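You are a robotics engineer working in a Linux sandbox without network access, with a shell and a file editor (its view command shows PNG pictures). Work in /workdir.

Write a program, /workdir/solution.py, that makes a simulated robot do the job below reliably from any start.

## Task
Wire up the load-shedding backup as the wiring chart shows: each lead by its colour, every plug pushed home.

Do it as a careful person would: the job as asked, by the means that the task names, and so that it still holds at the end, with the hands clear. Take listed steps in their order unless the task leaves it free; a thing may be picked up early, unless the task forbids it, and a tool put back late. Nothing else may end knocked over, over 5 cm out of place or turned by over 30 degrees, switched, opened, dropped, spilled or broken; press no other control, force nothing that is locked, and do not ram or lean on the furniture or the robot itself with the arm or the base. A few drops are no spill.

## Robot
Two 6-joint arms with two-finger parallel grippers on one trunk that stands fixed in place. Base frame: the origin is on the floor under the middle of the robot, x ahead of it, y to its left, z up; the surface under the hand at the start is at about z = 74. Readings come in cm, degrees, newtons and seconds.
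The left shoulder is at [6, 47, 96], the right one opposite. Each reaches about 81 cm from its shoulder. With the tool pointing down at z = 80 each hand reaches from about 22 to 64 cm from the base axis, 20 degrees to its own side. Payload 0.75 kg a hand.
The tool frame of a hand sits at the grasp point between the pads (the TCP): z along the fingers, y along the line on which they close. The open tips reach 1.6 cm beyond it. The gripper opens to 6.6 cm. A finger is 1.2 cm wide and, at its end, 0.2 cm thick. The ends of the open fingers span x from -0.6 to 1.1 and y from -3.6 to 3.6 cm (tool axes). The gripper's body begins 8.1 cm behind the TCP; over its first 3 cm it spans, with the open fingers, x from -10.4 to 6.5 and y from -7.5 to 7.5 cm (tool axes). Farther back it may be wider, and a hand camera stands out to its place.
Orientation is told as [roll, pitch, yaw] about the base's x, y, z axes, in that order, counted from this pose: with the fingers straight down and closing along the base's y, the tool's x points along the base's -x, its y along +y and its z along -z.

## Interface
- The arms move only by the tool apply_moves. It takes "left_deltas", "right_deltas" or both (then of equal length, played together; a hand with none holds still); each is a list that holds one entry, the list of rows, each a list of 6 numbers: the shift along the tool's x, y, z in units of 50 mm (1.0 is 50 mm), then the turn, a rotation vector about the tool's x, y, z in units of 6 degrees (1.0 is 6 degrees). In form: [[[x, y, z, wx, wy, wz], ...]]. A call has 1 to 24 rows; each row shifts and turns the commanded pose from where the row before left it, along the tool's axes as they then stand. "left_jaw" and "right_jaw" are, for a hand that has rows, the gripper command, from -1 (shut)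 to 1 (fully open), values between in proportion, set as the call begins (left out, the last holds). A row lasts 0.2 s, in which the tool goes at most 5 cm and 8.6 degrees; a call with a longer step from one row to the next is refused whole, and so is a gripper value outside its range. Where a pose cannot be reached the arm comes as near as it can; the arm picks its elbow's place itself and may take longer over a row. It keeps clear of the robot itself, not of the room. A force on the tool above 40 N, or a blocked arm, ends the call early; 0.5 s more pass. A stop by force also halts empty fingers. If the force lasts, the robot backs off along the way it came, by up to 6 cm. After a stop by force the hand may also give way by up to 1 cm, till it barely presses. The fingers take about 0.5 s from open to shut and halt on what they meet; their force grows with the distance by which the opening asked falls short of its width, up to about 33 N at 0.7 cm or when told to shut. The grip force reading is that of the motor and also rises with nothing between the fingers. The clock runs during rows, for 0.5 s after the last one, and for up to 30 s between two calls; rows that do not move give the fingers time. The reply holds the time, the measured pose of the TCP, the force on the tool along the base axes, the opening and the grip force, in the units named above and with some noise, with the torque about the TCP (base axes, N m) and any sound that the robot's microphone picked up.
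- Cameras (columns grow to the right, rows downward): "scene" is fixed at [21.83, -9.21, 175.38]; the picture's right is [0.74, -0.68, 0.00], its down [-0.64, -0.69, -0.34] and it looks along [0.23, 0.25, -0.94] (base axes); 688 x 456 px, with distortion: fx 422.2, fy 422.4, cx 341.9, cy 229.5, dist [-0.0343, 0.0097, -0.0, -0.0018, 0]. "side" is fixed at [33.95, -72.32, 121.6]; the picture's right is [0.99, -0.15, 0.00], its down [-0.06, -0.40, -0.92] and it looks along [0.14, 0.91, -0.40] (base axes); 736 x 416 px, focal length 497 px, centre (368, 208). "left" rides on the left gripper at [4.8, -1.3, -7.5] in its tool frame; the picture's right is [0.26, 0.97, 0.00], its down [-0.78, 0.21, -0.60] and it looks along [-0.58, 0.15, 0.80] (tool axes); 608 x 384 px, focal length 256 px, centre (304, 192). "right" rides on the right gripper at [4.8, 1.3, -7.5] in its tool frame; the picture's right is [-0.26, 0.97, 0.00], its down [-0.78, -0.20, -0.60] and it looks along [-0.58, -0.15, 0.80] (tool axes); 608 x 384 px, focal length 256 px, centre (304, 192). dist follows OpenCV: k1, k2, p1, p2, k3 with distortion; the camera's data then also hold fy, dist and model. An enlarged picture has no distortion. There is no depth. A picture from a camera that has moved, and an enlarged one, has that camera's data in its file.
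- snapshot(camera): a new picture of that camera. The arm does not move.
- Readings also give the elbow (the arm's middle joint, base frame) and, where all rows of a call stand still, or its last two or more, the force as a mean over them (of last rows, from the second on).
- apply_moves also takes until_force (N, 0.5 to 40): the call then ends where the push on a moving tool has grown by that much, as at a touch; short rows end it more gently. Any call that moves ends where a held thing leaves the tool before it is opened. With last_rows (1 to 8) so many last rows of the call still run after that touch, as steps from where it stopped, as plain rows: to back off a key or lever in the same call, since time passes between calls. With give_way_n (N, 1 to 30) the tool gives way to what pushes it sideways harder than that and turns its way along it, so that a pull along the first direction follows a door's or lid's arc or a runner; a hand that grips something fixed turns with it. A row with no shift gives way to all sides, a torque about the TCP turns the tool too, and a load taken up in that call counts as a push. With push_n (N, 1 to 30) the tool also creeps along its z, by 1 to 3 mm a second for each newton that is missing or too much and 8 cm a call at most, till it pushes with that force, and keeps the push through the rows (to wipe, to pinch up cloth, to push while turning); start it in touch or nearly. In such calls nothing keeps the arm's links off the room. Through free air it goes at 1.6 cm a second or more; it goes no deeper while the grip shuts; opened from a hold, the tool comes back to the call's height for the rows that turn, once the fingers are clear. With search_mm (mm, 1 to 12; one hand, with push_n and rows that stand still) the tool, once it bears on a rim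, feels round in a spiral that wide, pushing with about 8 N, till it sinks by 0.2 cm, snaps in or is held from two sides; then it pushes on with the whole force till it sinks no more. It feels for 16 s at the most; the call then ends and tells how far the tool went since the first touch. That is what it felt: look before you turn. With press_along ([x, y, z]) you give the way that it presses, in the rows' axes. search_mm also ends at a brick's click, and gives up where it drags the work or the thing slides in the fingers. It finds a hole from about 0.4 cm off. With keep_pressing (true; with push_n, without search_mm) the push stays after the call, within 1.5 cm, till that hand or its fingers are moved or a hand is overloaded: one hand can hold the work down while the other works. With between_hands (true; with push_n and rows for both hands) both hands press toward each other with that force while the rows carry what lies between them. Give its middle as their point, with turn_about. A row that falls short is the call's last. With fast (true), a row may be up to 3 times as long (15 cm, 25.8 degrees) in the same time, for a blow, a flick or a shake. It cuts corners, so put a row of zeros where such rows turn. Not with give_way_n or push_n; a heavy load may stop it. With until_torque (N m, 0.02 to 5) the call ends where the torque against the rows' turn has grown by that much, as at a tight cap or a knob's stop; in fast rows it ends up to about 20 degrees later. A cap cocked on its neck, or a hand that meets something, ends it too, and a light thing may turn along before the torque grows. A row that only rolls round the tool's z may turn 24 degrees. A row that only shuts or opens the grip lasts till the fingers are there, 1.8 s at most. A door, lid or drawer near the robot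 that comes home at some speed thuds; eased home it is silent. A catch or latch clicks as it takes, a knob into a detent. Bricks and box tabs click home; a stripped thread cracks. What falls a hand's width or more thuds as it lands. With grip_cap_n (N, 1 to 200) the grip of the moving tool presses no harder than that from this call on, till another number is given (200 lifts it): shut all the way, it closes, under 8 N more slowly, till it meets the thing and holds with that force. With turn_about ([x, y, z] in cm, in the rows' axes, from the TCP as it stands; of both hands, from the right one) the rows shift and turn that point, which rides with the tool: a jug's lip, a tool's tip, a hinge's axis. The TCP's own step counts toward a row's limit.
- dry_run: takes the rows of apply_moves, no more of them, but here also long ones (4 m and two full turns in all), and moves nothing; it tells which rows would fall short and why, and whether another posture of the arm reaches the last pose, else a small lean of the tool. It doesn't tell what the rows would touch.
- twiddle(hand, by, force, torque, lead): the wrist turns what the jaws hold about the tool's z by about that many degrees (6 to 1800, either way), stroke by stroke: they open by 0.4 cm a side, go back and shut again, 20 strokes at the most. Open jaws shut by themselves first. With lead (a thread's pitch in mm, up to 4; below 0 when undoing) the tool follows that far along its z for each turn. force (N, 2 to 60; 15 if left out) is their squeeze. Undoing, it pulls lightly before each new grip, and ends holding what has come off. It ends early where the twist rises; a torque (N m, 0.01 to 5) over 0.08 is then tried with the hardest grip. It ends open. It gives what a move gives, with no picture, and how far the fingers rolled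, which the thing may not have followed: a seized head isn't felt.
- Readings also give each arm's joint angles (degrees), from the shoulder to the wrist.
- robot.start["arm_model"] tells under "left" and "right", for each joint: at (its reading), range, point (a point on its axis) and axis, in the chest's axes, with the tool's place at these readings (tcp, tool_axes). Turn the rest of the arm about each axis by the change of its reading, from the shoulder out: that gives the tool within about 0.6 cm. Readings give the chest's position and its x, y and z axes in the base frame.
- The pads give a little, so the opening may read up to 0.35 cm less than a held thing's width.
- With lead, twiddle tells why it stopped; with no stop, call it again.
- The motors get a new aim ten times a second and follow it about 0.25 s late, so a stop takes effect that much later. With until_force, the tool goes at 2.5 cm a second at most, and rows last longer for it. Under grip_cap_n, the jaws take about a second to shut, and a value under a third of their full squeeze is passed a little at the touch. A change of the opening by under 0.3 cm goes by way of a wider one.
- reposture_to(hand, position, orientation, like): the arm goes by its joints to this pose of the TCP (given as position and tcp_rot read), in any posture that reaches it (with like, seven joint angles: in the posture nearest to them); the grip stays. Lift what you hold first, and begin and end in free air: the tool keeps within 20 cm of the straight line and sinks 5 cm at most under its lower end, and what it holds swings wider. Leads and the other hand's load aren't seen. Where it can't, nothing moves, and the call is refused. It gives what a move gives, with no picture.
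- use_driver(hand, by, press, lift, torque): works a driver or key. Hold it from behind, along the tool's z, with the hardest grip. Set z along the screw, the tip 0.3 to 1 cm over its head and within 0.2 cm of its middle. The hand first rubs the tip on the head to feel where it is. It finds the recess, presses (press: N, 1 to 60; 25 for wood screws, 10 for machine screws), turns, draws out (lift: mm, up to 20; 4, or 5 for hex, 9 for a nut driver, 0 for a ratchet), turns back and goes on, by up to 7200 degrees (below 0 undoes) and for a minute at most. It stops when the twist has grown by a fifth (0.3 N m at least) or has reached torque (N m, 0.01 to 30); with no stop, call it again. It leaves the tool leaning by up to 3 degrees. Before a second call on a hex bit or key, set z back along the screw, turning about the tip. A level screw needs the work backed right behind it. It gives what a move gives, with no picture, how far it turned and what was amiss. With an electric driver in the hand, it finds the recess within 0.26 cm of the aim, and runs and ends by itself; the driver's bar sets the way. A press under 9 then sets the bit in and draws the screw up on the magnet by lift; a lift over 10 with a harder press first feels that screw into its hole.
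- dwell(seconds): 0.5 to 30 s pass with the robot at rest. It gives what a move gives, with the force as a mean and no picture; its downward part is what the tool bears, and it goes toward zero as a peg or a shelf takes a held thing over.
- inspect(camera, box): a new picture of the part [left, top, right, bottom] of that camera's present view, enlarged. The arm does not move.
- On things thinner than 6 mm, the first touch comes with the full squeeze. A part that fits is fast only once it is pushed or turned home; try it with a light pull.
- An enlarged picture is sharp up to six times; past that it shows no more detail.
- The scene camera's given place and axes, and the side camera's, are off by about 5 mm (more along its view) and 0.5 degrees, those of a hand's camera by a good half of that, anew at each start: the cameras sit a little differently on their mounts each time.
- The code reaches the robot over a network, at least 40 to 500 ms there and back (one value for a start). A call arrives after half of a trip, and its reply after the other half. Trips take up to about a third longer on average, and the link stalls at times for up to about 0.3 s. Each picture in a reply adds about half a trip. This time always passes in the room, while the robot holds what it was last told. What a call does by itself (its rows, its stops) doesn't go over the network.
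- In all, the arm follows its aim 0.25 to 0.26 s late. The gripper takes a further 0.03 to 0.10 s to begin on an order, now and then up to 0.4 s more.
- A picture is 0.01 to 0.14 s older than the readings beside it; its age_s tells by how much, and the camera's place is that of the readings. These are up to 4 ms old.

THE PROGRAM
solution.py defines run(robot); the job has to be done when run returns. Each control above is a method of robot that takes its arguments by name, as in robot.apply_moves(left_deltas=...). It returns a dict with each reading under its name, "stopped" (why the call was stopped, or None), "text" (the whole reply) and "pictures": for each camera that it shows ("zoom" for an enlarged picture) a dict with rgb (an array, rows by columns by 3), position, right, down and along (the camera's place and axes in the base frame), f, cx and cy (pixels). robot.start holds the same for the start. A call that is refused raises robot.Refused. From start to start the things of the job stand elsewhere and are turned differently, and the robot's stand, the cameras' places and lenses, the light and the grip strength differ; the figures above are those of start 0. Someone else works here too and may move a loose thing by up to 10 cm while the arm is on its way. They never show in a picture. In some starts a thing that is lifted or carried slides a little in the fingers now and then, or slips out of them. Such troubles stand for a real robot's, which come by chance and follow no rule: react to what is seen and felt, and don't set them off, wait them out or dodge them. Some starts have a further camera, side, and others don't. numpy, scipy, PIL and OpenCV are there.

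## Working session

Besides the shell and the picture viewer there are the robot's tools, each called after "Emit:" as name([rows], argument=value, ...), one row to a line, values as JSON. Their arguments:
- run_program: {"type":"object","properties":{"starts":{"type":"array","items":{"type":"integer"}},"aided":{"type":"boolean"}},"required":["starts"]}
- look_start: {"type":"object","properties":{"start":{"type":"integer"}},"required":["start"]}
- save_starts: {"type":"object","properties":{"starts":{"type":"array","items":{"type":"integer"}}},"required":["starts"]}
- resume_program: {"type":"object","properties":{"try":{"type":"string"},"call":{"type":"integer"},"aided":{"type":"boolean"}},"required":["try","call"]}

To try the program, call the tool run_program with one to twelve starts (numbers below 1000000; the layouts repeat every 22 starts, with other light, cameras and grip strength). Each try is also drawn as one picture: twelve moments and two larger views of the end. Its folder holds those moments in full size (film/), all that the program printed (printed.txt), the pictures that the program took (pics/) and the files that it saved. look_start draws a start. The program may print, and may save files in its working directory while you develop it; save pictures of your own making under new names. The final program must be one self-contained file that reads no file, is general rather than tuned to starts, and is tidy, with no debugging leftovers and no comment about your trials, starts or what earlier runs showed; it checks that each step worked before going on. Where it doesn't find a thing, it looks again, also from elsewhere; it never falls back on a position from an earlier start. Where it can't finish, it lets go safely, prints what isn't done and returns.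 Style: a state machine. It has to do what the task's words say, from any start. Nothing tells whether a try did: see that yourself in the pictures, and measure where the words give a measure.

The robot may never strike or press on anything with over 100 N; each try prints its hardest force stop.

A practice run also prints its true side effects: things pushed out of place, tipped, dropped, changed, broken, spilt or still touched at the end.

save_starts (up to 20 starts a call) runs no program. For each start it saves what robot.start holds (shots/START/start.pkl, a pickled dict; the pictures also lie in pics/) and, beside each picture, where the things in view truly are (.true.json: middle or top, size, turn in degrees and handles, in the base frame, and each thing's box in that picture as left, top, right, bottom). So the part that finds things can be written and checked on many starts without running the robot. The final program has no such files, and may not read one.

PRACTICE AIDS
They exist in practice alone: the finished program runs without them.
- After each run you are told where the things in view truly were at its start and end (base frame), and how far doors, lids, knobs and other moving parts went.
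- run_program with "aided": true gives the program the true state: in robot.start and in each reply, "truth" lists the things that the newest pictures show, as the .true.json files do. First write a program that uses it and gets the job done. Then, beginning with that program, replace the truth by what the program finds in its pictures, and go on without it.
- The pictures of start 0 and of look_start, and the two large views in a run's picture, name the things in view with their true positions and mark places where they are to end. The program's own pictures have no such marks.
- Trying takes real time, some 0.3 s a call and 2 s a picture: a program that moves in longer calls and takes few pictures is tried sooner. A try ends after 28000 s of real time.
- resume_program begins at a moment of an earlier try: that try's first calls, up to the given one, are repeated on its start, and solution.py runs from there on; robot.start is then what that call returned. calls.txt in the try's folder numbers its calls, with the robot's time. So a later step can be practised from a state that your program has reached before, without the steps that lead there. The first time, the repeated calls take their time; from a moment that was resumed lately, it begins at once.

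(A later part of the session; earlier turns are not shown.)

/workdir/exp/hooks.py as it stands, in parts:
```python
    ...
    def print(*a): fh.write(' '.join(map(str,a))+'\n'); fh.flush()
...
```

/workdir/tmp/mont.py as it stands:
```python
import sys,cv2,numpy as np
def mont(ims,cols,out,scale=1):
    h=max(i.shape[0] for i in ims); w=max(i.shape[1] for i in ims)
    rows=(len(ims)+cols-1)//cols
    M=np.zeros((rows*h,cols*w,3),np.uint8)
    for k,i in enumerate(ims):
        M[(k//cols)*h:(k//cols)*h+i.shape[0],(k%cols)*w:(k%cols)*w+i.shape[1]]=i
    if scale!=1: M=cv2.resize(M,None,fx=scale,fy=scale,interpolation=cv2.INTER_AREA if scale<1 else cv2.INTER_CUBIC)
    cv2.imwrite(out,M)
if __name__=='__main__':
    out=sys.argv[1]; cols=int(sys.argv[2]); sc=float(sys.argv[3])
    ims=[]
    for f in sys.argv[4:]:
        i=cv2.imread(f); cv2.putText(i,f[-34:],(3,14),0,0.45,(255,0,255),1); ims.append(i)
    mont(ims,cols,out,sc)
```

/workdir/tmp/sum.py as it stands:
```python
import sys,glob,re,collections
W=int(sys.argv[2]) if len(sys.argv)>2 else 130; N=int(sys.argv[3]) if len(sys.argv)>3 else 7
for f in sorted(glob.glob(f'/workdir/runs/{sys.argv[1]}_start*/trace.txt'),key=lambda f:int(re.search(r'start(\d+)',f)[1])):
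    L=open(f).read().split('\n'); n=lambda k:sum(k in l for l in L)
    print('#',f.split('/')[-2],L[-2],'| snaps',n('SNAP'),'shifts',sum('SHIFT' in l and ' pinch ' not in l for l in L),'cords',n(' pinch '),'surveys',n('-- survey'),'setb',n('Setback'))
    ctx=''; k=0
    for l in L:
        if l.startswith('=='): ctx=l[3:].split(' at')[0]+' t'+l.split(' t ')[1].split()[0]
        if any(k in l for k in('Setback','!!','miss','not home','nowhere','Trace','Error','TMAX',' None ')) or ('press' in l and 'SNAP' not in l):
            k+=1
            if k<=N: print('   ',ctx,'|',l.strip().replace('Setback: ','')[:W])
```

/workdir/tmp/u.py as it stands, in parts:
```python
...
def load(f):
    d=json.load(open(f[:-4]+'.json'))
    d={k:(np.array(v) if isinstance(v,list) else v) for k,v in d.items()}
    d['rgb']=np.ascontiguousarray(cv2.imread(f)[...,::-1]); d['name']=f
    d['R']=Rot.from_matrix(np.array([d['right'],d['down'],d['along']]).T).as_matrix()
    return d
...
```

Emit:
run_program(starts=[44,64,24,29,31,28])

```text
start 44: the program ran to its end; ended at 1014 s after 565 calls; force stops 0; side effects: none; picture: runs/028_start44/film.png
truly, at the start (base frame, cm): blue lead middle [36.6, 37.5, 74.2]; blue plug middle [47.6, 43.4, 74.6], turned -83.0 degrees; blue plug middle [48.7, 34.3, 74.6], turned -83.0 degrees; white lead middle [35.6, 20.7, 74.2]; white plug middle [44.6, 27.9, 74.4], turned -81.0 degrees; white plug middle [48.9, 19.3, 74.5], turned -75.0 degrees; red lead middle [29.7, 18.4, 74.3]; red plug middle [40.6, 23.7, 74.6], turned -85.0 degrees; red plug middle [41.7, 16.6, 74.6], turned -77.0 degrees; green lead middle [38.1, -7.3, 74.3]; green plug middle [49.1, -1.1, 74.6], turned -82.0 degrees; green plug middle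 [50.4, -10.2, 74.6], turned -82.0 degrees; yellow lead middle [36.9, -12.3, 74.3]; yellow plug middle [48.2, -6.5, 74.6], turned -84.0 degrees; yellow plug middle [49.1, -15.6, 74.6], turned -84.0 degrees
truly, at the end (base frame, cm): blue lead middle [46.6, 20.1, 75.8]; blue plug middle [57.6, 28.5, 77.8], turned -90.0 degrees; blue plug middle [57.6, 12.0, 77.8], turned -90.0 degrees; white lead middle [46.3, 39.8, 76.1]; white plug middle [57.5, 46.5, 77.8], turned -90.0 degrees; white plug middle [57.6, 34.5, 77.8], turned -90.0 degrees; red lead middle [48.0, 9.5, 75.8]; red plug middle [57.6, 22.5, 77.8], turned -90.0 degrees; red plug middle [57.6, -3.5, 77.9], turned -90.0 degrees; green lead middle [46.3, -21.0, 75.8]; green plug middle [57.8, -15.5, 77.8], turned -90.0 degrees; green plug middle [57.8, -27.0, 77.8], turned -90.0 degrees; yellow lead middle [46.5, -1.6, 75.8]; yellow plug middle [57.8, 6.0, 77.8], turned -90.0 degrees; yellow plug middle [57.8, -9.5, 77.8], turned -90.0 degrees

start 64: the program ran to its end; ended at 861 s after 536 calls; force stops 0; side effects: none; picture: runs/028_start64/film.png
truly, at the start (base frame, cm): blue lead middle [35.0, 31.7, 74.3]; blue plug middle [42.3, 41.7, 74.6], turned -55.0 degrees; blue plug middle [47.4, 34.0, 74.6], turned -59.0 degrees; white lead middle [33.8, 23.1, 74.3]; white plug middle [45.2, 26.3, 74.5], turned -99.0 degrees; white plug middle [45.4, 18.1, 74.5], turned -93.0 degrees; red lead middle [36.3, 11.7, 74.2]; red plug middle [48.5, 14.3, 74.6], turned -99.0 degrees; red plug middle [47.0, 5.2, 74.6], turned -99.0 degrees; green lead middle [28.9, -10.1, 74.3]; green plug middle [37.5, -0.7, 74.6], turned -64.0 degrees; green plug middle [41.5, -9.0, 74.6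], turned -64.0 degrees; yellow lead middle [26.9, -22.6, 74.2]; yellow plug middle [37.7, -16.0, 74.6], turned -80.0 degrees; yellow plug middle [39.4, -25.0, 74.6], turned -80.0 degrees
truly, at the end (base frame, cm): blue lead middle [41.6, 20.1, 75.8]; blue plug middle [52.6, 28.5, 77.8], turned -90.0 degrees; blue plug middle [52.6, 12.0, 77.8], turned -90.0 degrees; white lead middle [41.4, 39.9, 75.8]; white plug middle [52.5, 46.5, 77.8], turned -90.0 degrees; white plug middle [52.6, 34.5, 77.8], turned -90.0 degrees; red lead middle [43.0, 9.5, 75.8]; red plug middle [52.6, 22.5, 77.8], turned -90.0 degrees; red plug middle [52.6, -3.5, 77.8], turned -90.0 degrees; green lead middle [41.3, -20.9, 75.8]; green plug middle [52.8, -15.5, 77.8], turned -90.0 degrees; green plug middle [52.8, -27.0, 77.8], turned -90.0 degrees; yellow lead middle [41.5, -1.6, 75.8]; yellow plug middle [52.8, 6.0, 77.8], turned -90.0 degrees; yellow plug middle [52.8, -9.4, 77.8], turned -90.0 degrees

start 24: the program ran to its end; ended at 899 s after 588 calls; force stops 0; side effects: none; picture: runs/028_start24/film.png
truly, at the start (base frame, cm): blue lead middle [31.6, 32.7, 74.4]; blue plug middle [44.4, 34.4, 74.6], turned -106.0 degrees; blue plug middle [40.2, 22.2, 74.6], turned -124.0 degrees; white lead middle [34.7, 21.9, 74.2]; white plug middle [44.3, 30.4, 74.4], turned -70.0 degrees; white plug middle [46.7, 20.9, 74.5], turned -72.0 degrees; red lead middle [34.6, -3.5, 74.2]; red plug middle [41.0, 7.3, 74.6], turned -52.0 degrees; red plug middle [46.6, 0.0, 74.6], turned -52.0 degrees; green lead middle [30.6, -16.3, 74.3]; green plug middle [42.2, -11.2, 74.6], turned -87.0 degrees; green plug middle [42.6, -20.4, 74.6], turned -87.0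 degrees; yellow lead middle [31.8, -29.6, 74.3]; yellow plug middle [43.5, -24.6, 74.6], turned -88.0 degrees; yellow plug middle [43.7, -33.8, 74.6], turned -88.0 degrees
truly, at the end (base frame, cm): blue lead middle [41.6, 10.2, 75.8]; blue plug middle [52.6, 18.5, 77.8], turned -90.0 degrees; blue plug middle [52.6, 2.0, 77.8], turned -90.0 degrees; white lead middle [41.4, 30.6, 77.1]; white plug middle [52.4, 36.4, 77.9], turned -89.0 degrees; white plug middle [52.6, 24.5, 77.8], turned 90.0 degrees; red lead middle [43.0, -0.4, 75.8]; red plug middle [52.6, 12.5, 77.8], turned -90.0 degrees; red plug middle [52.6, -13.5, 77.8], turned -90.0 degrees; green lead middle [41.3, -31.1, 75.9]; green plug middle [52.8, -25.5, 77.8], turned -90.0 degrees; green plug middle [52.8, -37.0, 77.8], turned -90.0 degrees; yellow lead middle [41.5, -11.6, 75.7]; yellow plug middle [52.8, -4.0, 77.8], turned -90.0 degrees; yellow plug middle [52.8, -19.5, 77.8], turned -90.0 degrees

start 29: the program ran to its end; ended at 856 s after 529 calls; force stops 0; side effects: none; picture: runs/028_start29/film.png
truly, at the start (base frame, cm): blue lead middle [30.2, 31.9, 74.4]; blue plug middle [42.7, 31.2, 74.6], turned -115.0 degrees; blue plug middle [38.9, 22.9, 74.6], turned -115.0 degrees; white lead middle [36.2, 24.0, 74.2]; white plug middle [48.3, 26.4, 74.4], turned -101.0 degrees; white plug middle [46.8, 17.4, 74.5], turned -101.0 degrees; red lead middle [31.8, 3.1, 74.2]; red plug middle [42.1, 10.1, 74.6], turned -77.0 degrees; red plug middle [44.1, 1.1, 74.6], turned -77.0 degrees; green lead middle [28.8, -7.6, 74.3]; green plug middle [41.3, -5.6, 74.6], turned -102.0 degrees; green plug middle [39.4, -14.6, 74.6], turned -102.0 degrees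; yellow lead middle [37.2, -32.0, 74.3]; yellow plug middle [46.5, -23.4, 74.6], turned -69.0 degrees; yellow plug middle [49.9, -32.0, 74.6], turned -69.0 degrees; wiring chart middle [78.6, 15.8, 87.3], turned -89.0 degrees
truly, at the end (base frame, cm): blue lead middle [41.6, 15.1, 75.8]; blue plug middle [52.6, 23.5, 77.8], turned -90.0 degrees; blue plug middle [52.6, 7.0, 77.8], turned -90.0 degrees; white lead middle [41.3, 35.3, 75.9]; white plug middle [52.5, 41.5, 77.8], turned -90.0 degrees; white plug middle [52.6, 29.5, 77.8], turned -90.0 degrees; red lead middle [43.0, 4.4, 75.8]; red plug middle [52.6, 17.5, 77.8], turned -89.0 degrees; red plug middle [52.6, -8.5, 77.8], turned -90.0 degrees; green lead middle [41.3, -26.1, 75.8]; green plug middle [52.8, -20.5, 77.8], turned -90.0 degrees; green plug middle [52.8, -32.0, 77.8], turned -90.0 degrees; yellow lead middle [41.5, -6.6, 75.7]; yellow plug middle [52.8, 1.0, 77.8], turned -90.0 degrees; yellow plug middle [52.8, -14.5, 77.7], turned -90.0 degrees

start 31: the program ran to its end; ended at 947 s after 633 calls; force stops 0; side effects: none; picture: runs/028_start31/film.png
truly, at the start (base frame, cm): blue lead middle [30.9, 33.3, 74.4]; blue plug middle [43.6, 35.0, 74.6], turned -104.0 degrees; blue plug middle [40.4, 25.0, 74.6], turned -108.0 degrees; white lead middle [34.8, 24.0, 74.2]; white plug middle [45.8, 29.7, 74.4], turned -90.0 degrees; white plug middle [46.8, 20.5, 74.5], turned -83.0 degrees; red lead middle [31.0, 0.2, 74.2]; red plug middle [43.3, 2.0, 74.6], turned -103.0 degrees; red plug middle [41.2, -7.0, 74.6], turned -103.0 degrees; green lead middle [32.4, -12.3, 74.3]; green plug middle [45.0, -11.5, 74.6], turned -108.0 degrees; green plug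 middle [42.2, -20.3, 74.6], turned -108.0 degrees; yellow lead middle [37.8, -27.8, 74.2]; yellow plug middle [48.9, -20.9, 74.6], turned -85.0 degrees; yellow plug middle [49.8, -30.0, 74.6], turned -85.0 degrees
truly, at the end (base frame, cm): blue lead middle [43.6, 10.2, 76.0]; blue plug middle [52.6, 2.0, 77.8], turned -89.0 degrees; blue plug middle [52.6, 18.5, 77.8], turned -89.0 degrees; white lead middle [43.1, 29.1, 76.3]; white plug middle [52.5, 36.5, 77.8], turned 90.0 degrees; white plug middle [52.6, 24.5, 77.8], turned 90.0 degrees; red lead middle [43.0, -0.3, 75.7]; red plug middle [52.6, 12.5, 77.8], turned -90.0 degrees; red plug middle [52.6, -13.5, 77.8], turned -91.0 degrees; green lead middle [41.3, -31.1, 75.8]; green plug middle [52.8, -25.5, 77.8], turned -90.0 degrees; green plug middle [52.8, -37.0, 77.8], turned -90.0 degrees; yellow lead middle [41.5, -12.6, 75.7]; yellow plug middle [52.8, -4.0, 77.7], turned -90.0 degrees; yellow plug middle [52.8, -19.5, 77.8], turned -90.0 degrees

start 28: the program ran to its end; ended at 801 s after 542 calls; force stops 0; side effects: none; picture: runs/028_start28/film.png
truly, at the start (base frame, cm): blue lead middle [37.4, 47.6, 74.2]; blue plug middle [49.9, 47.4, 74.6], turned -112.0 degrees; blue plug middle [46.4, 38.9, 74.6], turned -112.0 degrees; white lead middle [33.1, 24.2, 74.2]; white plug middle [45.2, 26.4, 74.4], turned -102.0 degrees; white plug middle [43.5, 17.3, 74.5], turned -102.0 degrees; red lead middle [35.0, 8.5, 74.4]; red plug middle [47.0, 12.2, 74.6], turned -98.0 degrees; red plug middle [45.8, 3.1, 74.6], turned -98.0 degrees; green lead middle [25.9, -3.6, 74.2]; green plug middle [35.8, 4.2, 74.6], turned -73.0 degrees; green plug middle [38.5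, -4.7, 74.6], turned -73.0 degrees; yellow lead middle [27.3, -31.9, 74.2]; yellow plug middle [34.9, -21.8, 74.6], turned -58.0 degrees; yellow plug middle [39.8, -29.6, 74.6], turned -58.0 degrees
truly, at the end (base frame, cm): blue lead middle [41.6, 15.2, 75.7]; blue plug middle [52.6, 23.5, 77.8], turned -90.0 degrees; blue plug middle [52.6, 7.0, 77.8], turned -90.0 degrees; white lead middle [41.3, 35.3, 75.9]; white plug middle [52.5, 41.5, 77.8], turned -90.0 degrees; white plug middle [52.6, 29.5, 77.8], turned -90.0 degrees; red lead middle [43.0, 4.1, 75.7]; red plug middle [52.6, 17.5, 77.8], turned -90.0 degrees; red plug middle [52.6, -8.5, 77.8], turned -90.0 degrees; green lead middle [41.3, -26.2, 77.0]; green plug middle [52.8, -20.5, 77.8], turned 90.0 degrees; green plug middle [52.8, -32.0, 77.8], turned -90.0 degrees; yellow lead middle [41.5, -6.6, 75.6]; yellow plug middle [52.8, 1.0, 77.8], turned -89.0 degrees; yellow plug middle [52.8, -14.5, 77.7], turned -90.0 degrees
```

```bash
cd /workdir; cp -r src src_v7; python3 tmp/sum.py 028 150 12; grep -h -A8 '"wiring chart"' shots/*/pics/*.true.json | tr -d ' \n' | cut -c1-600; echo; python3 - <<'E'
import json,glob,pickle
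rows=pickle.load(open('/workdir/tmp/rows.pkl','rb'))
for s in range(22):
    for f in glob.glob(f'/workdir/shots/{s}/pics/*.true.json'):
        for t in json.load(open(f))['things']:
            if 'chart' in t['name']: print(s,f[-20:],rows[s],t)
E
```

```text
# 028_start24 END t 898.8 pics 226 cpu 83 home 10 | snaps 10 shifts 4 cords 4 surveys 2 setb 3
    white -> 55 t39.5 | the fingers shut to 0.0 cm, not on the white lead.
    white -> 55 t75.5 | the fingers shut to 0.0 cm, not on the white lead.
    white -> 55 t110.7 | miss carry [12.30 28.83 3.35 0.05 0.03 -0.41] at [-25.3 26.5 19.9] rows 57 call 99 q [ 44.6  -3.4   0.  116.7  -2.2  65.3  74.8] | stopped in row 24 (
    white -> 55 t110.7 | the left arm was stopped in row 24 (left hand): the held thing left the tool; the commanded pose is now the measured one.
# 028_start28 END t 800.8 pics 199 cpu 70 home 10 | snaps 10 shifts 4 cords 1 surveys 1 setb 0
    white -> LAMP USB t732.7 | gap BATTERY USB None n26 s0.66 pic 186
    white -> LAMP USB t732.7 | gap BATTERY USB None n21 s0.70 pic 188
# 028_start29 END t 856.2 pics 188 cpu 63 home 10 | snaps 10 shifts 4 cords 1 surveys 1 setb 0
# 028_start31 END t 947.4 pics 243 cpu 83 home 10 | snaps 10 shifts 2 cords 1 surveys 6 setb 3
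    blue -> FIBRE 9 V t392.8 | press (20, 6) from [-0.08 -0.00 0.14] went [0.82 -0.09 -0.78] no 10s q45 [-14.6  72.5]
    blue -> FIBRE 9 V t392.8 | the blue plug has slid in the fingers.
    blue -> FIBRE 9 V t392.8 | A blue plug is nowhere to be seen.
    blue -> FIBRE 9 V t571.9 | press (20, 6) from [-0.15 -0.03 -0.11] went [0.87 -0.04 -0.79] no 4s q45 [-20.3  65.9] stopped in row 3 (left hand): it sank and bears again, or is he
    blue -> FIBRE 9 V t571.9 | the blue plug has slid in the fingers.
    white -> LAMP USB t827.9 | the white plug does not sit in the fingers as it should.
# 028_start44 END t 1014.0 pics 199 cpu 75 home 10 | snaps 10 shifts 5 cords 1 surveys 1 setb 0
# 028_start64 END t 861.1 pics 197 cpu 68 home 10 | snaps 10 shifts 3 cords 2 surveys 2 setb 0
{"time_s":0.0,"things":[{"name":"bluelead","centre":[29.1,36.8,74.2],"corners":[[21.8,36.7,74.2],[36.3,29.0,74.6],[39.6,37.6,74.6],[24.2,42.1,74.2]],"top_z":74.6,"box":[370,10,496,142]},{"name":"blueplug","centre":[41.6,36.8,74.6],"size":[1.2,1.2,4.6],"yaw":-111.0,"tilt":90,"foot_top_z":[74.0,75.2],"box":[389,140,412,162]},{"name":"blueplug","centre":[38.3,28.2,74.6],"size":[1.2,1.2,4.6],"yaw":-111.0,"tilt":90,"foot_top_z":[74.0,75.2],"box":[349,108,371,133]},{"name":"whitelead","centre":[27.2,19.7,74.2],"corners":[[20.6,17.9,74.2],[35.4,13.6,74.5],[37.5,21.6,74.4],[21.3,23.8,74.2]],"top_z":74

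9 s/000_side.true.json (np.float64(54.5), np.float64(-1.75)) {'name': 'wiring chart', 'centre': [77.7, 12.2, 87.3], 'size': [42.0, 19.0, 26.6], 'yaw': -100.0, 'tilt': 0, 'foot_top_z': [74.0, 100.6], 'box': [7, 14, 284, 309]}
9 /000_scene.true.json (np.float64(54.5), np.float64(-1.75)) {'name': 'wiring chart', 'centre': [77.7, 12.2, 87.3], 'size': [42.0, 19.0, 26.6], 'yaw': -100.0, 'tilt': 0, 'foot_top_z': [74.0, 100.6], 'box': [192, 288, 385, 462]}
9 /000_right.true.json (np.float64(54.5), np.float64(-1.75)) {'name': 'wiring chart', 'centre': [77.7, 12.2, 87.3], 'size': [42.0, 19.0, 26.6], 'yaw': -100.0, 'tilt': 0, 'foot_top_z': [74.0, 100.6], 'box': [357, 240, 608, 384]}
9 s/000_left.true.json (np.float64(54.5), np.float64(-1.75)) {'name': 'wiring chart', 'centre': [77.7, 12.2, 87.3], 'size': [42.0, 19.0, 26.6], 'yaw': -100.0, 'tilt': 0, 'foot_top_z': [74.0, 100.6], 'box': [95, 203, 336, 384]}
14 s/000_side.true.json (np.float64(48.0), np.float64(0.0)) {'name': 'wiring chart', 'centre': [73.8, 8.0, 87.3], 'size': [42.0, 19.0, 26.6], 'yaw': -94.0, 'tilt': 0, 'foot_top_z': [74.0, 100.6], 'box': [200, 0, 396, 123]}
14 /000_scene.true.json (np.float64(48.0), np.float64(0.0)) {'name': 'wiring chart', 'centre': [73.8, 8.0, 87.3], 'size': [42.0, 19.0, 26.6], 'yaw': -94.0, 'tilt': 0, 'foot_top_z': [74.0, 100.6], 'box': [486, 115, 672, 310]}
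14 /000_right.true.json (np.float64(48.0), np.float64(0.0)) {'name': 'wiring chart', 'centre': [73.8, 8.0, 87.3], 'size': [42.0, 19.0, 26.6], 'yaw': -94.0, 'tilt': 0, 'foot_top_z': [74.0, 100.6], 'box': [335, 216, 608, 384]}
14 s/000_left.true.json (np.float64(48.0), np.float64(0.0)) {'name': 'wiring chart', 'centre': [73.8, 8.0, 87.3], 'size': [42.0, 19.0, 26.6], 'yaw': -94.0, 'tilt': 0, 'foot_top_z': [74.0, 100.6], 'box': [71, 210, 318, 384]}
```

```bash
cd /workdir/runs && python3 /workdir/tmp/mont.py /workdir/tmp/m.jpg 3 0.8 028_start44/dbg/005.jpg 028_start44/dbg/006.jpg 028_start64/dbg/006.jpg 028_start24/dbg/006.jpg 028_start29/dbg/006.jpg 028_start31/dbg/006.jpg
```

```text
(no output)
```

View /workdir/tmp/m.jpg

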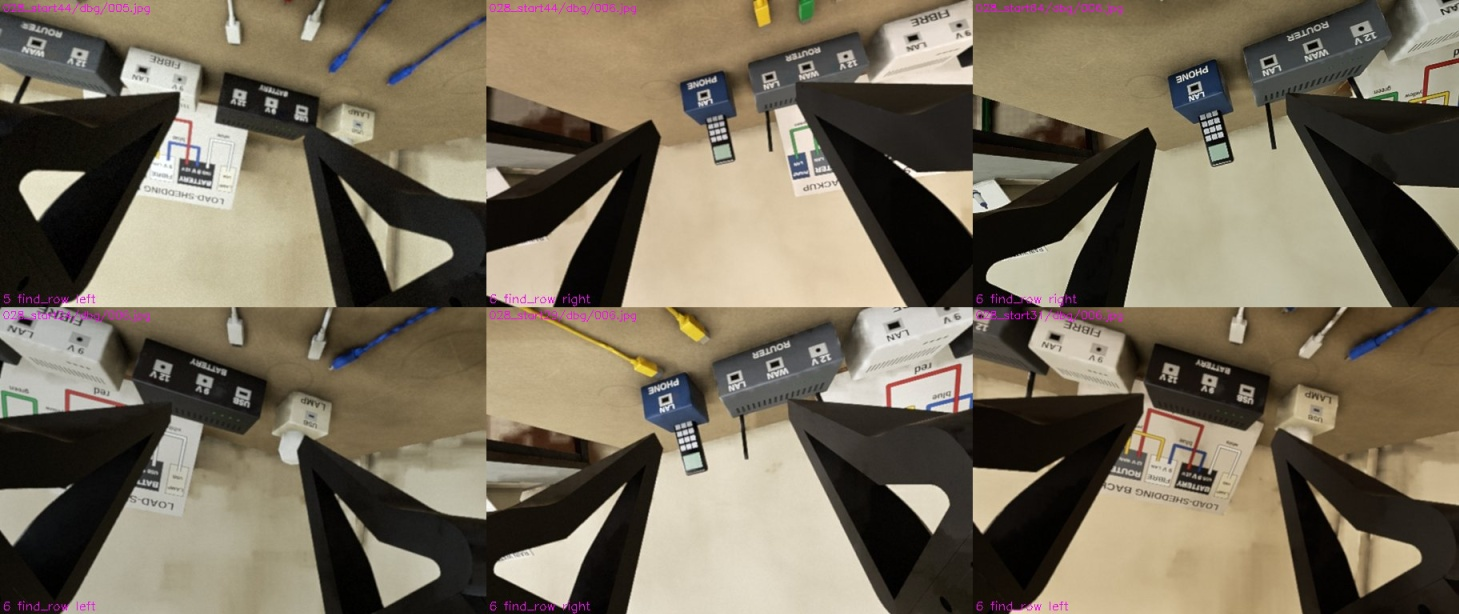

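```bash
cd /workdir && awk '/== blue/{p=1} p' runs/028_start31/trace.txt | cut -c1-190 | head -120 | grep -v -e '   gap' ; head -32 runs/028_start24/trace.txt | cut -c1-160
```

```text
== blue -> FIBRE 9 V at [-13.3 28.1] h -16 t 392.8 call 258 cord 16 under  pic 98
 pick left -24 at [-13.2 28.2 0.8] h -16 sc 1.00   pic 99
   close s1.00 [0.10 -0.03 0.10] [-1.1 0.8 0.0] pic 100
   bear n33 [-0.07 -0.10 -0.15] pic 101
   hold s0.81 [0.03 0.00 -0.06] pitch -1 nose [-3.31 0.11 -0.15] [0.2 -1.1 -0.3] pic 102
   bear n14 [0.05 -0.02 0.04] pic 103
   hold s0.88 [0.03 -0.01 -0.05] pitch -1 nose [-1.31 0.00 -0.03] [0.2 0.1 -0.3] pic 104
   press (20, 6) from [-0.08 -0.00 0.14] went [0.82 -0.09 -0.78] no 10s q45 [-14.6  72.5]  
   hold s0.74 [-0.20 0.05 0.28] pitch -14 nose [0.48 0.02 -0.21] [-0.4 -10.4 1.4] pic 105
Setback: the blue plug has slid in the fingers.
-- recover t 435.2 pic 105
   unwound [-1.91 -0.67 -1.41 0.01 0.01 -0.01] lag [0.32 -0.29 1.54 -0.02 -0.04 0.00] 0.8s None
-- survey t 448.9 pic 105
-- search_sockets t 510.7 pic 133
A blue plug is nowhere to be seen.
== blue -> BATTERY 9 V at [-11.5 29.2] h 16 t 522.7 call 346 cord 17 under  pic 140
 pick left -28 at [-11.6 29.2 0.8] h 14 sc 0.67   pic 141
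   close s1.00 [-0.05 -0.08 0.11] [-0.6 1.3 -0.4] pic 142
   bear n31 [-0.05 0.01 -0.03] pic 143
   hold s0.79 [0.23 0.02 -0.08] pitch -2 nose [-3.98 0.43 -0.59] [0.9 -0.9 0.1] pic 144
   bear n15 [-0.01 0.02 0.01] pic 145
   hold s0.79 [0.24 0.03 -0.08] pitch -2 nose [-1.34 0.07 0.00] [-0.2 -0.5 0.1] pic 146
   press (20, 6) from [-0.21 0.13 -0.11] went [1.46 -0.14 -0.12] SNAP 4s q45 [-22.1  38.1]  
-- survey t 567.2 pic 148
== blue -> FIBRE 9 V at [-11.0 31.4] h 23 t 571.9 call 378 cord 25 under  pic 151
 pick left -28 at [-10.8 31.4 0.4] h 23 sc 1.00   pic 152
   close s1.00 [-0.12 -0.07 0.05] [-0.1 0.1 0.1] pic 153
   bear n35 [-0.05 0.01 -0.11] pic 154
   hold s0.85 [0.05 0.00 -0.08] pitch -1 nose [-3.57 0.02 0.40] [0.2 -1.5 -0.7] pic 155
   bear n9 [0.05 -0.01 0.04] pic 156
   hold s0.90 [0.03 -0.02 -0.07] pitch -1 nose [-1.34 -0.05 0.04] [-0.2 -0.1 -0.3] pic 157
   press (20, 6) from [-0.15 -0.03 -0.11] went [0.87 -0.04 -0.79] no 4s q45 [-20.3  65.9] stopped in row 3 (left hand): it sank and bears again, or is held from two sides; the commanded pose
   hold s0.73 [-0.16 0.01 -0.15] pitch -8 nose [0.48 0.03 -0.95] [0.7 -5.1 0.9] pic 158
Setback: the blue plug has slid in the fingers.
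-- recover t 608.8 pic 158
-- survey t 622.5 pic 158
== blue -> FIBRE 9 V at [-10.3 31.2] h 54 t 626.2 call 409 cord 25 under  pic 161
 pick left -28 at [-10.2 31.3 0.4] h 54 sc 1.00   pic 162
   close s1.00 [-0.08 0.02 -0.04] [-0.5 -0.6 -0.1] pic 163
   bear n38 [-0.06 -0.01 -0.07] pic 164
   hold s0.82 [0.17 0.01 -0.06] pitch -1 nose [-3.50 -0.33 0.79] [-0.9 -1.4 -0.5] pic 165
   bear n9 [0.00 -0.00 0.04] pic 166
   hold s0.85 [0.17 -0.00 -0.05] pitch -1 nose [-1.41 0.13 0.01] [0.2 -0.4 -0.3] pic 167
   press (20, 6) from [-0.26 -0.02 -0.02] went [1.19 -0.07 -0.07] SNAP 3s q45 [-20.1  65.8]  
== green -> ROUTER LAN at [-9.5 -35.6] h -1 t 676.3 call 442 cord 25 under  pic 172
 pick right -16 at [-9.4 -35.6 0.5] h -1 sc 0.96   pic 173
   close s1.00 [-0.03 -0.01 -0.00] [-0.2 0.0 -0.2] pic 174
   bear n32 [-0.01 0.03 -0.04] pic 175
   hold s0.95 [0.04 -0.01 -0.00] pitch -1 nose [-3.84 0.08 1.01] [0.1 -2.0 1.0] pic 176
   bear n9 [-0.08 -0.01 0.06] pic 177
   hold s0.98 [0.00 0.01 0.02] pitch -1 nose [-1.38 -0.09 0.03] [0.4 0.8 0.1] pic 178
   press (20, 6) from [-0.06 0.10 -0.05] went [1.36 -0.06 -0.03] SNAP 4s q45 [-9.9 43.4]  
== green -> PHONE LAN at [-7.5 -44.2] h -38 t 723.5 call 474 cord 25 under  pic 183
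 pick right -28 at [-7.5 -44.4 0.3] h -38 sc 1.00   pic 184
   close s1.00 [-0.07 -0.06 -0.06] [-1.4 -0.6 -0.4] pic 185
   bear n22 [0.02 -0.02 -0.03] pic 186
   hold s1.00 [0.08 -0.04 0.01] pitch -1 nose [-3.63 0.38 0.62] [0.5 -1.1 0.3] pic 187
   bear n7 [-0.06 0.01 0.01] pic 188
   hold s1.00 [0.05 -0.03 0.02] pitch -0 nose [-1.38 0.08 -0.04] [0.1 0.5 0.0] pic 189
   press (20, 6) from [-0.24 0.06 -0.05] went [1.56 -0.04 -0.02] SNAP 6s q45 [-26.   15.9]  
== white -> BATTERY USB at [-17.7 46.0] h -56 t 773.0 call 508 cord 20 under  pic 194
 pick left -28 at [-17.7 46.0 0.6] h -57 sc 0.85   pic 195
   close s0.65 [0.11 0.01 0.01] [-0.2 -0.2 -0.1] pic 196
   bear n25 [-0.01 0.02 -0.00] pic 197
   hold s0.90 [0.00 0.00 -0.07] pitch -0 nose [-3.82 -0.04 0.47] [-0.4 -0.5 -0.0] pic 198
   bear n19 [-0.01 0.01 0.04] pic 199
   hold s0.90 [-0.01 0.00 -0.07] pitch 0 nose [-1.25 0.08 0.03] [-0.2 0.2 -0.2] pic 200
   press (20, 6) from [-0.11 0.03 -0.02] went [0.99 -0.07 -0.01] SNAP 4s q45 [-27.8  29.3]  
== white -> LAMP USB at [-13.2 45.0] h 98 t 827.9 call 547 cord 25 under  pic 208
 pick left -28 at [-13.4 44.8 0.7] h 97 sc 1.00   pic 209
   close s0.87 [0.05 -0.02 0.07] [-1.5 -0.4 0.1] pic 210
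   bear n25 [0.01 0.02 -0.01] pic 211
   hold s0.61 [0.02 0.00 0.04] pitch 0 nose [-3.52 -0.27 0.40] [-0.5 -0.6 -0.2] pic 212
   bear n6 [0.00 0.00 0.00] pic 213
   hold s0.63 [0.02 0.00 0.04] pitch 0 nose [-1.24 0.00 0.01] [0.1 0.0 0.1] pic 214
Setback: the white plug does not sit in the fingers as it should.
-- recover t 859.8 pic 214
-- survey t 873.4 pic 214
== white -> LAMP USB at [-12.1 43.2] h 90 t 881.5 call 581 cord 25 under  pic 220
 pick left -28 at [-12.0 43.0 0.7] h 89 sc 1.00   pic 221
   close s1.00 [0.04 0.00 0.28] [-0.7 3.5 0.1] pic 222
   bear n25 [-0.11 -0.01 -0.09] pic 223
   hold s0.65 [0.24 -0.01 -0.27] pitch 4 nose [-3.43 -0.38 0.28] [-0.5 3.0 -0.2] pic 224
   bear n6 [0.00 0.00 0.00] pic 225
   hold s0.60 [0.24 -0.01 -0.27] pitch 4 nose [-1.51 -0.12 -0.14] [-0.0 0.1 -0.2] pic 226
   press (20, 6) from [-0.13 0.07 -0.00] went [0.90 -0.09 -0.08] SNAP 4s q45 [-36.9  15.9]  
-- check t 928.5 pic 228
-- finish t 944.9 pic 243
END t 947.4 pics 243 cpu 83 home 10
-- find_row t 0.0 pic 0
-- survey t 18.6 pic 7
== white -> 55 at [-10.1 33.1] h 21 t 39.5 call 30 cord 25 under [(13, 'blue')] pic 16
-- unthread t 39.5 pic 16
   cord ('[-0.00 -0.56]', 'clutter 0.12') behind 15.8 pic 20
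   cord ('[0.00 -0.40]', 'clutter 0.00') behind 18.2 pic 24
 pinch left 0 at [-25.2 26.3 0.2] h 24 sc 0.99 behind 18.2 SHIFT to [-8.1 54.5] h 0 pic 24
   width 0.0
Setback: the fingers shut to 0.0 cm, not on the white lead.
-- recover t 67.9 pic 24
== white -> 55 at [-10.1 33.2] h 21 t 75.5 call 54 cord 25 under [(13, 'blue')] pic 27
-- unthread t 75.5 pic 27
   cord ('[0.00 -0.64]', 'clutter 0.12') behind 15.8 pic 31
   cord ('[-0.00 -0.56]', 'clutter 0.00') behind 18.2 pic 35
 pinch left 0 at [-25.2 26.2 0.2] h 25 sc 0.97 behind 18.2 SHIFT to [-8.1 54.6] h 0 pic 35
   width 0.0
Setback: the fingers shut to 0.0 cm, not on the white lead.
-- recover t 103.0 pic 35
== white -> 55 at [-10.1 33.2] h 22 t 110.7 call 78 cord 25 under [(13, 'blue')] pic 38
-- unthread t 110.7 pic 38
   cord ('[-0.00 -0.64]', 'clutter 0.16') behind 15.8 pic 42
   cord ('[-0.00 -0.48]', 'clutter 0.00') behind 18.2 pic 46
 pinch left 0 at [-25.3 26.4 0.2] h 24 sc 0.99 behind 18.2 SHIFT to [-8.1 54.7] h 0 pic 46
   width 0.27
   miss carry [12.30 28.83 3.35 0.05 0.03 -0.41] at [-25.3 26.5 19.9] rows 57 call 99 q [ 44.6  -3.4   0.  116.7  -2.2  65.3  74.8] | stopped in row 24 (left ha
Setback: the left arm was stopped in row 24 (left hand): the held thing left the tool; the commanded pose is now the measured one.
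-- recover t 144.8 pic 46
-- survey t 146.6 pic 46
== white -> 54 at [-22.8 27.1] h 87 t 150.4 call 104 cord 18 under  pic 49
 pick left -8 at [-23.2 26.3 0.1] h 86 sc 1.00  SHIFT to [-8.1 54.1] h 0 pic 53
   close s0.92 [-0.16 -0.10 -0.47] [0.1 -0.7 -0.0] pic 54
== white -> 47 at [-14.9 24.4] h -51 t 197.2 call 133 cord 20 under  pic 60
```

```bash
cd /workdir && ls && cat build.sh && wc -l src/*.py && cat src/a_head.py src/b_geom.py
```

```text
__pycache__
build.sh
exp
kin.py
lib0.py
pics
runs
shots
solution.py
src
src_v1
src_v2
src_v3
src_v4
src_v5
src_v6
src_v7
start0
tmp
#!/bin/bash
# build.sh [extra file]
cd /workdir; cat src/[a-y]_*.py ${1:-src/z_run.py} > solution.py; python3 -m py_compile solution.py && wc -l solution.py
  103 src/a_head.py
  121 src/b_geom.py
  167 src/c_panel.py
  189 src/d_plug.py
  238 src/e_find.py
  243 src/f_arm.py
  798 src/g_job.py
    4 src/z_run.py
 1863 total
"""Wire up the load-shedding backup: five leads, ten plugs, each pushed home.

The hand cameras do all the measuring. The printed fronts of the devices tell where a camera
truly is, the outline of a plug tells how it lies or sits in the fingers, and the arm is steered
by the difference. Lengths are in cm, in the base frame, unless something else is said.
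"""
import re
from contextlib import suppress
from dataclasses import dataclass, replace
from itertools import takewhile

import cv2
import numpy as np
from scipy import ndimage
from scipy.spatial import cKDTree
from scipy.spatial.transform import Rotation

# ---------------------------------------------------------------------------- the things

TABLE_Z = 74.0
TABLE_DEPTH, TABLE_SIDE = 30.0, 63.0                # from the middle of the fronts to the edges
CORD_LENGTH = 41.0
FEET, SOCKET_HEIGHT, NAME_HEIGHT = 0.3, 3.8, 1.43   # over the table
BEZEL = (2.2, 1.6)
TIP_REACH, TIP_BACK, TIP_FRONT = 1.6, 0.7, -0.3     # the end of a finger, in the tool's frame

CLEARANCE = 1.1                                     # the fingers open so much wider than a plug
SPECK = np.ones((3, 3), np.uint8)

# The wiring chart: the two sockets of each lead, the one farther left first.
WIRING = {
    "white": ("LAMP USB", "BATTERY USB"),
    "blue": ("BATTERY 9 V", "FIBRE 9 V"),
    "red": ("BATTERY 12 V", "ROUTER 12 V"),
    "yellow": ("FIBRE LAN", "ROUTER WAN"),
    "green": ("ROUTER LAN", "PHONE LAN"),
}
COLOUR_OF = {socket: colour for colour, sockets in WIRING.items() for socket in sockets}


@dataclass(frozen=True)
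class Device:
    """A box in the row; y is counted along the row from the middle of the fibre box."""
    y: float
    width: float
    height: float
    grey: int
    letter_height: float
    sockets: tuple


DEVICES = {
    "LAMP": Device(37.5, 7, 5.5, 175, 1.165, (("USB", 0, "usb-c"),)),
    "BATTERY": Device(19.5, 19, 6.7, 30, 0.82,
                      (("USB", 6, "usb-a"), ("9 V", 0, "barrel"), ("12 V", -6, "barrel"))),
    "FIBRE": Device(0, 12, 6.0, 192, 1.165, (("9 V", 3, "barrel"), ("LAN", -3, "network"))),
    "ROUTER": Device(-18.5, 18, 5.8, 71, 0.9,
                     (("12 V", 6, "barrel"), ("WAN", 0, "network"), ("LAN", -6, "network"))),
    "PHONE": Device(-36, 8, 5.7, 54, 1.055, (("LAN", 0, "network"),)),
}
SOCKETS = {f"{name} {label}": (device.y + y, kind)
           for name, device in DEVICES.items() for label, y, kind in device.sockets}
# What the hand must keep out of, by opposite corners: the boxes, the bulb, the handset, the aerials.
FURNITURE = [((-0.4, -42, -9), (30, 43, 7.6)), ((0.8, 34, 0), (30, 41, 12)),
             ((4.4, -40, 0), (30, -32, 16.2)), ((7.5, -42, 0), (30, 43, 30))]
HOLES = {"usb-c": (0.96, 0.38), "usb-a": (1.31, 0.56), "barrel": (0.66, 0.66),
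         "network": (1.3, 0.91)}

# The lettering on the fronts: each sign's pitch and strokes, capitals being 69 high.
LETTERS = {
    "A": (72, "6,-10 35,75 66,-10|24,23 50,23"),
    "B": (72, "14,36 14,65 45,64 57,56 57,49 48,36 14,37 14,5 48,6 60,14 61,24 48,37"),
    "E": (67, "56,64 14,64 14,4 58,5|14,35 53,35"),
    "F": (61, "50,65 13,65 13,-9|13,32 48,32"),
    "H": (72, "13,78 13,-9|58,78 58,-9|13,36 58,36"),
    "I": (28, "13,78 13,-9"),
    "L": (61, "14,78 14,4 52,4"),
    "M": (83, "12,-9 14,80 41,6 69,80 71,-9"),
    "N": (72, "13,-9 13,73 59,-5 59,78"),
    "O": (78, "39,66 18,58 10,34 19,11 39,3 60,11 69,35 59,59 39,66"),
    "P": (67, "14,-9 14,65 46,63 56,54 56,39 44,30 14,30"),
    "R": (72, "14,-9 14,65 48,64 60,55 59,41 48,32 14,32|43,30 68,-9"),
    "S": (67, "53,58 39,67 21,66 11,53 17,42 53,31 56,17 44,4 22,6 10,15"),
    "T": (61, "6,64 55,64|31,64 31,-9"),
    "U": (72, "14,78 13,21 20,9 37,3 52,10 59,20 59,78"),
    "V": (67, "5,77 33,-5 61,77"),
    "W": (94, "4,80 25,-9 47,74 68,-9 89,80"),
    "Y": (67, "5,78 33,29 62,78|33,30 33,-9"),
    "1": (56, "12,55 31,66 31,5|12,4 48,4"),
    "2": (56, "12,55 19,64 37,66 46,51 40,38 14,15 9,4 47,4"),
    "9": (56, "47,37 30,30 18,30 9,45 16,61 34,67 45,50 45,19 35,4 21,3 13,10"),
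    " ": (28, ""),
}
KERNING = {"AT": -7, "WA": -5, "RY": -4}


class Setback(Exception):
    """A step did not work as it should."""


class GiveUp(Exception):
    """The job cannot go on."""


# ---------------------------------------------------------------------------- geometry

UP = np.array([0.0, 0.0, 1.0])
AHEAD = np.array([1.0, 0.0, 0.0])
FINGERS_DOWN = np.diag([-1.0, 1.0, -1.0])


def turn(rotvec):
    return Rotation.from_rotvec(rotvec).as_matrix()


def rotvec(matrix):
    return Rotation.from_matrix(matrix).as_rotvec()


def euler(roll, pitch, yaw):
    return Rotation.from_euler("xyz", [roll, pitch, yaw], degrees=True).as_matrix()


def unit(vector):
    return vector / (np.linalg.norm(vector) + 1e-12)


def wrap(degrees):
    return (degrees + 180) % 360 - 180


def grid(*axes):
    """All points whose coordinates come from the given lists."""
    return np.stack(np.meshgrid(*axes, indexing="ij"), axis=-1).reshape(-1, len(axes))


class Pose:
    """A rigid frame: its axes (the columns of R) and its origin p."""

    def __init__(self, R, p):
        self.R, self.p = np.asarray(R, float), np.asarray(p, float)

    def __matmul__(self, other):
        return Pose(self.R @ other.R, self.R @ other.p + self.p)

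    def __call__(self, points):
        return np.asarray(points) @ self.R.T + self.p

    def inverse(self):
        return Pose(self.R.T, -self.R.T @ self.p)

    def shifted(self, by):
        return Pose(self.R, self.p + by)

    def nudged(self, step):
        """Shifted by step[:3] and turned about its origin by the rotation vector step[3:]."""
        return Pose(turn(step[3:]) @ self.R, self.p + step[:3])

    def minus(self, other):
        """The step that nudges the other pose into this one."""
        return np.r_[self.p - other.p, rotvec(self.R @ other.R.T)]

    @property
    def heading(self):
        return np.degrees(np.arctan2(self.R[1, 0], self.R[0, 0]))


def tool_at(point, pitch, heading=0.0):
    """A hand whose fingers lean forward from straight down by minus the pitch."""
    return Pose(euler(0, pitch, heading) @ FINGERS_DOWN, point)


class View:
    """A picture with the pose of its camera: as read, and as believed to be."""

    def __init__(self, picture):
        self.rgb = np.ascontiguousarray(picture["rgb"], dtype=np.uint8)
        self.f = picture["f"]
        self.centre = np.array([picture["cx"], picture["cy"]]) - 0.5
        axes = np.array([picture["right"], picture["down"], picture["along"]]).T
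        self.read = Pose(Rotation.from_matrix(axes).as_matrix(), picture["position"])
        self.pose = self.read

    def project(self, points, pose=None):
        pose = pose or self.pose
        seen = (np.asarray(points, float) - pose.p) @ pose.R
        return seen[..., :2] / np.maximum(seen[..., 2:], 0.5) * self.f + self.centre

    def inside(self, pixels, margin=0):
        size = np.array(self.rgb.shape[1::-1])
        return np.all((pixels >= margin) & (pixels <= size - 1 - margin), axis=-1)

    def silhouette(self, corners):
        """A mask of the pixels that the convex solid with these corners covers."""
        pixels = (np.clip(self.project(corners), -3000, 3000) * 8).round().astype(np.int32)
        mask = np.zeros(self.rgb.shape[:2], np.uint8)
        return cv2.fillConvexPoly(mask, cv2.convexHull(pixels), 1, shift=3)

    def sample(self, image, pixels, border=0):
        """The image's values at a two-dimensional array of pixel places."""
        pixels = np.clip(pixels, -1e4, 1e4).astype(np.float32)
        return cv2.remap(image, pixels[..., 0], pixels[..., 1], cv2.INTER_LINEAR,
                         borderValue=(border,) * 4)


def solve_pose(pose, prior, spread, misses, rounds=5):
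    """The pose near the prior that makes misses(pose), rows in units of noise, robustly small."""
    for slack in np.geomspace(2.0 ** rounds, 2.0, rounds):
        miss = misses(pose)
        slope = np.stack([(misses(pose.nudged(step)) - miss).ravel() / 1e-4
                          for step in np.eye(6) * 1e-4], axis=1)
        weight = np.repeat((1 + (miss ** 2).sum(1) / slack ** 2) ** -2.0, miss.shape[1])
        firmness = np.linalg.inv(spread)
        normal = slope.T @ (slope * weight[:, None]) + firmness
        pull = slope.T @ (weight * miss.ravel()) + firmness @ pose.minus(prior)
        pose = pose.nudged(-np.linalg.solve(normal, pull))
    return pose, np.linalg.inv(normal)


def spread_of(cm, degrees, axes=np.eye(3)):
    """The covariance of a pose that is unsure by so much along and about the given axes."""
    both = np.kron(np.eye(2), axes)
    return both @ np.diag(np.r_[np.ones(3) * cm, np.radians(np.ones(3) * degrees)] ** 2) @ both.T
```

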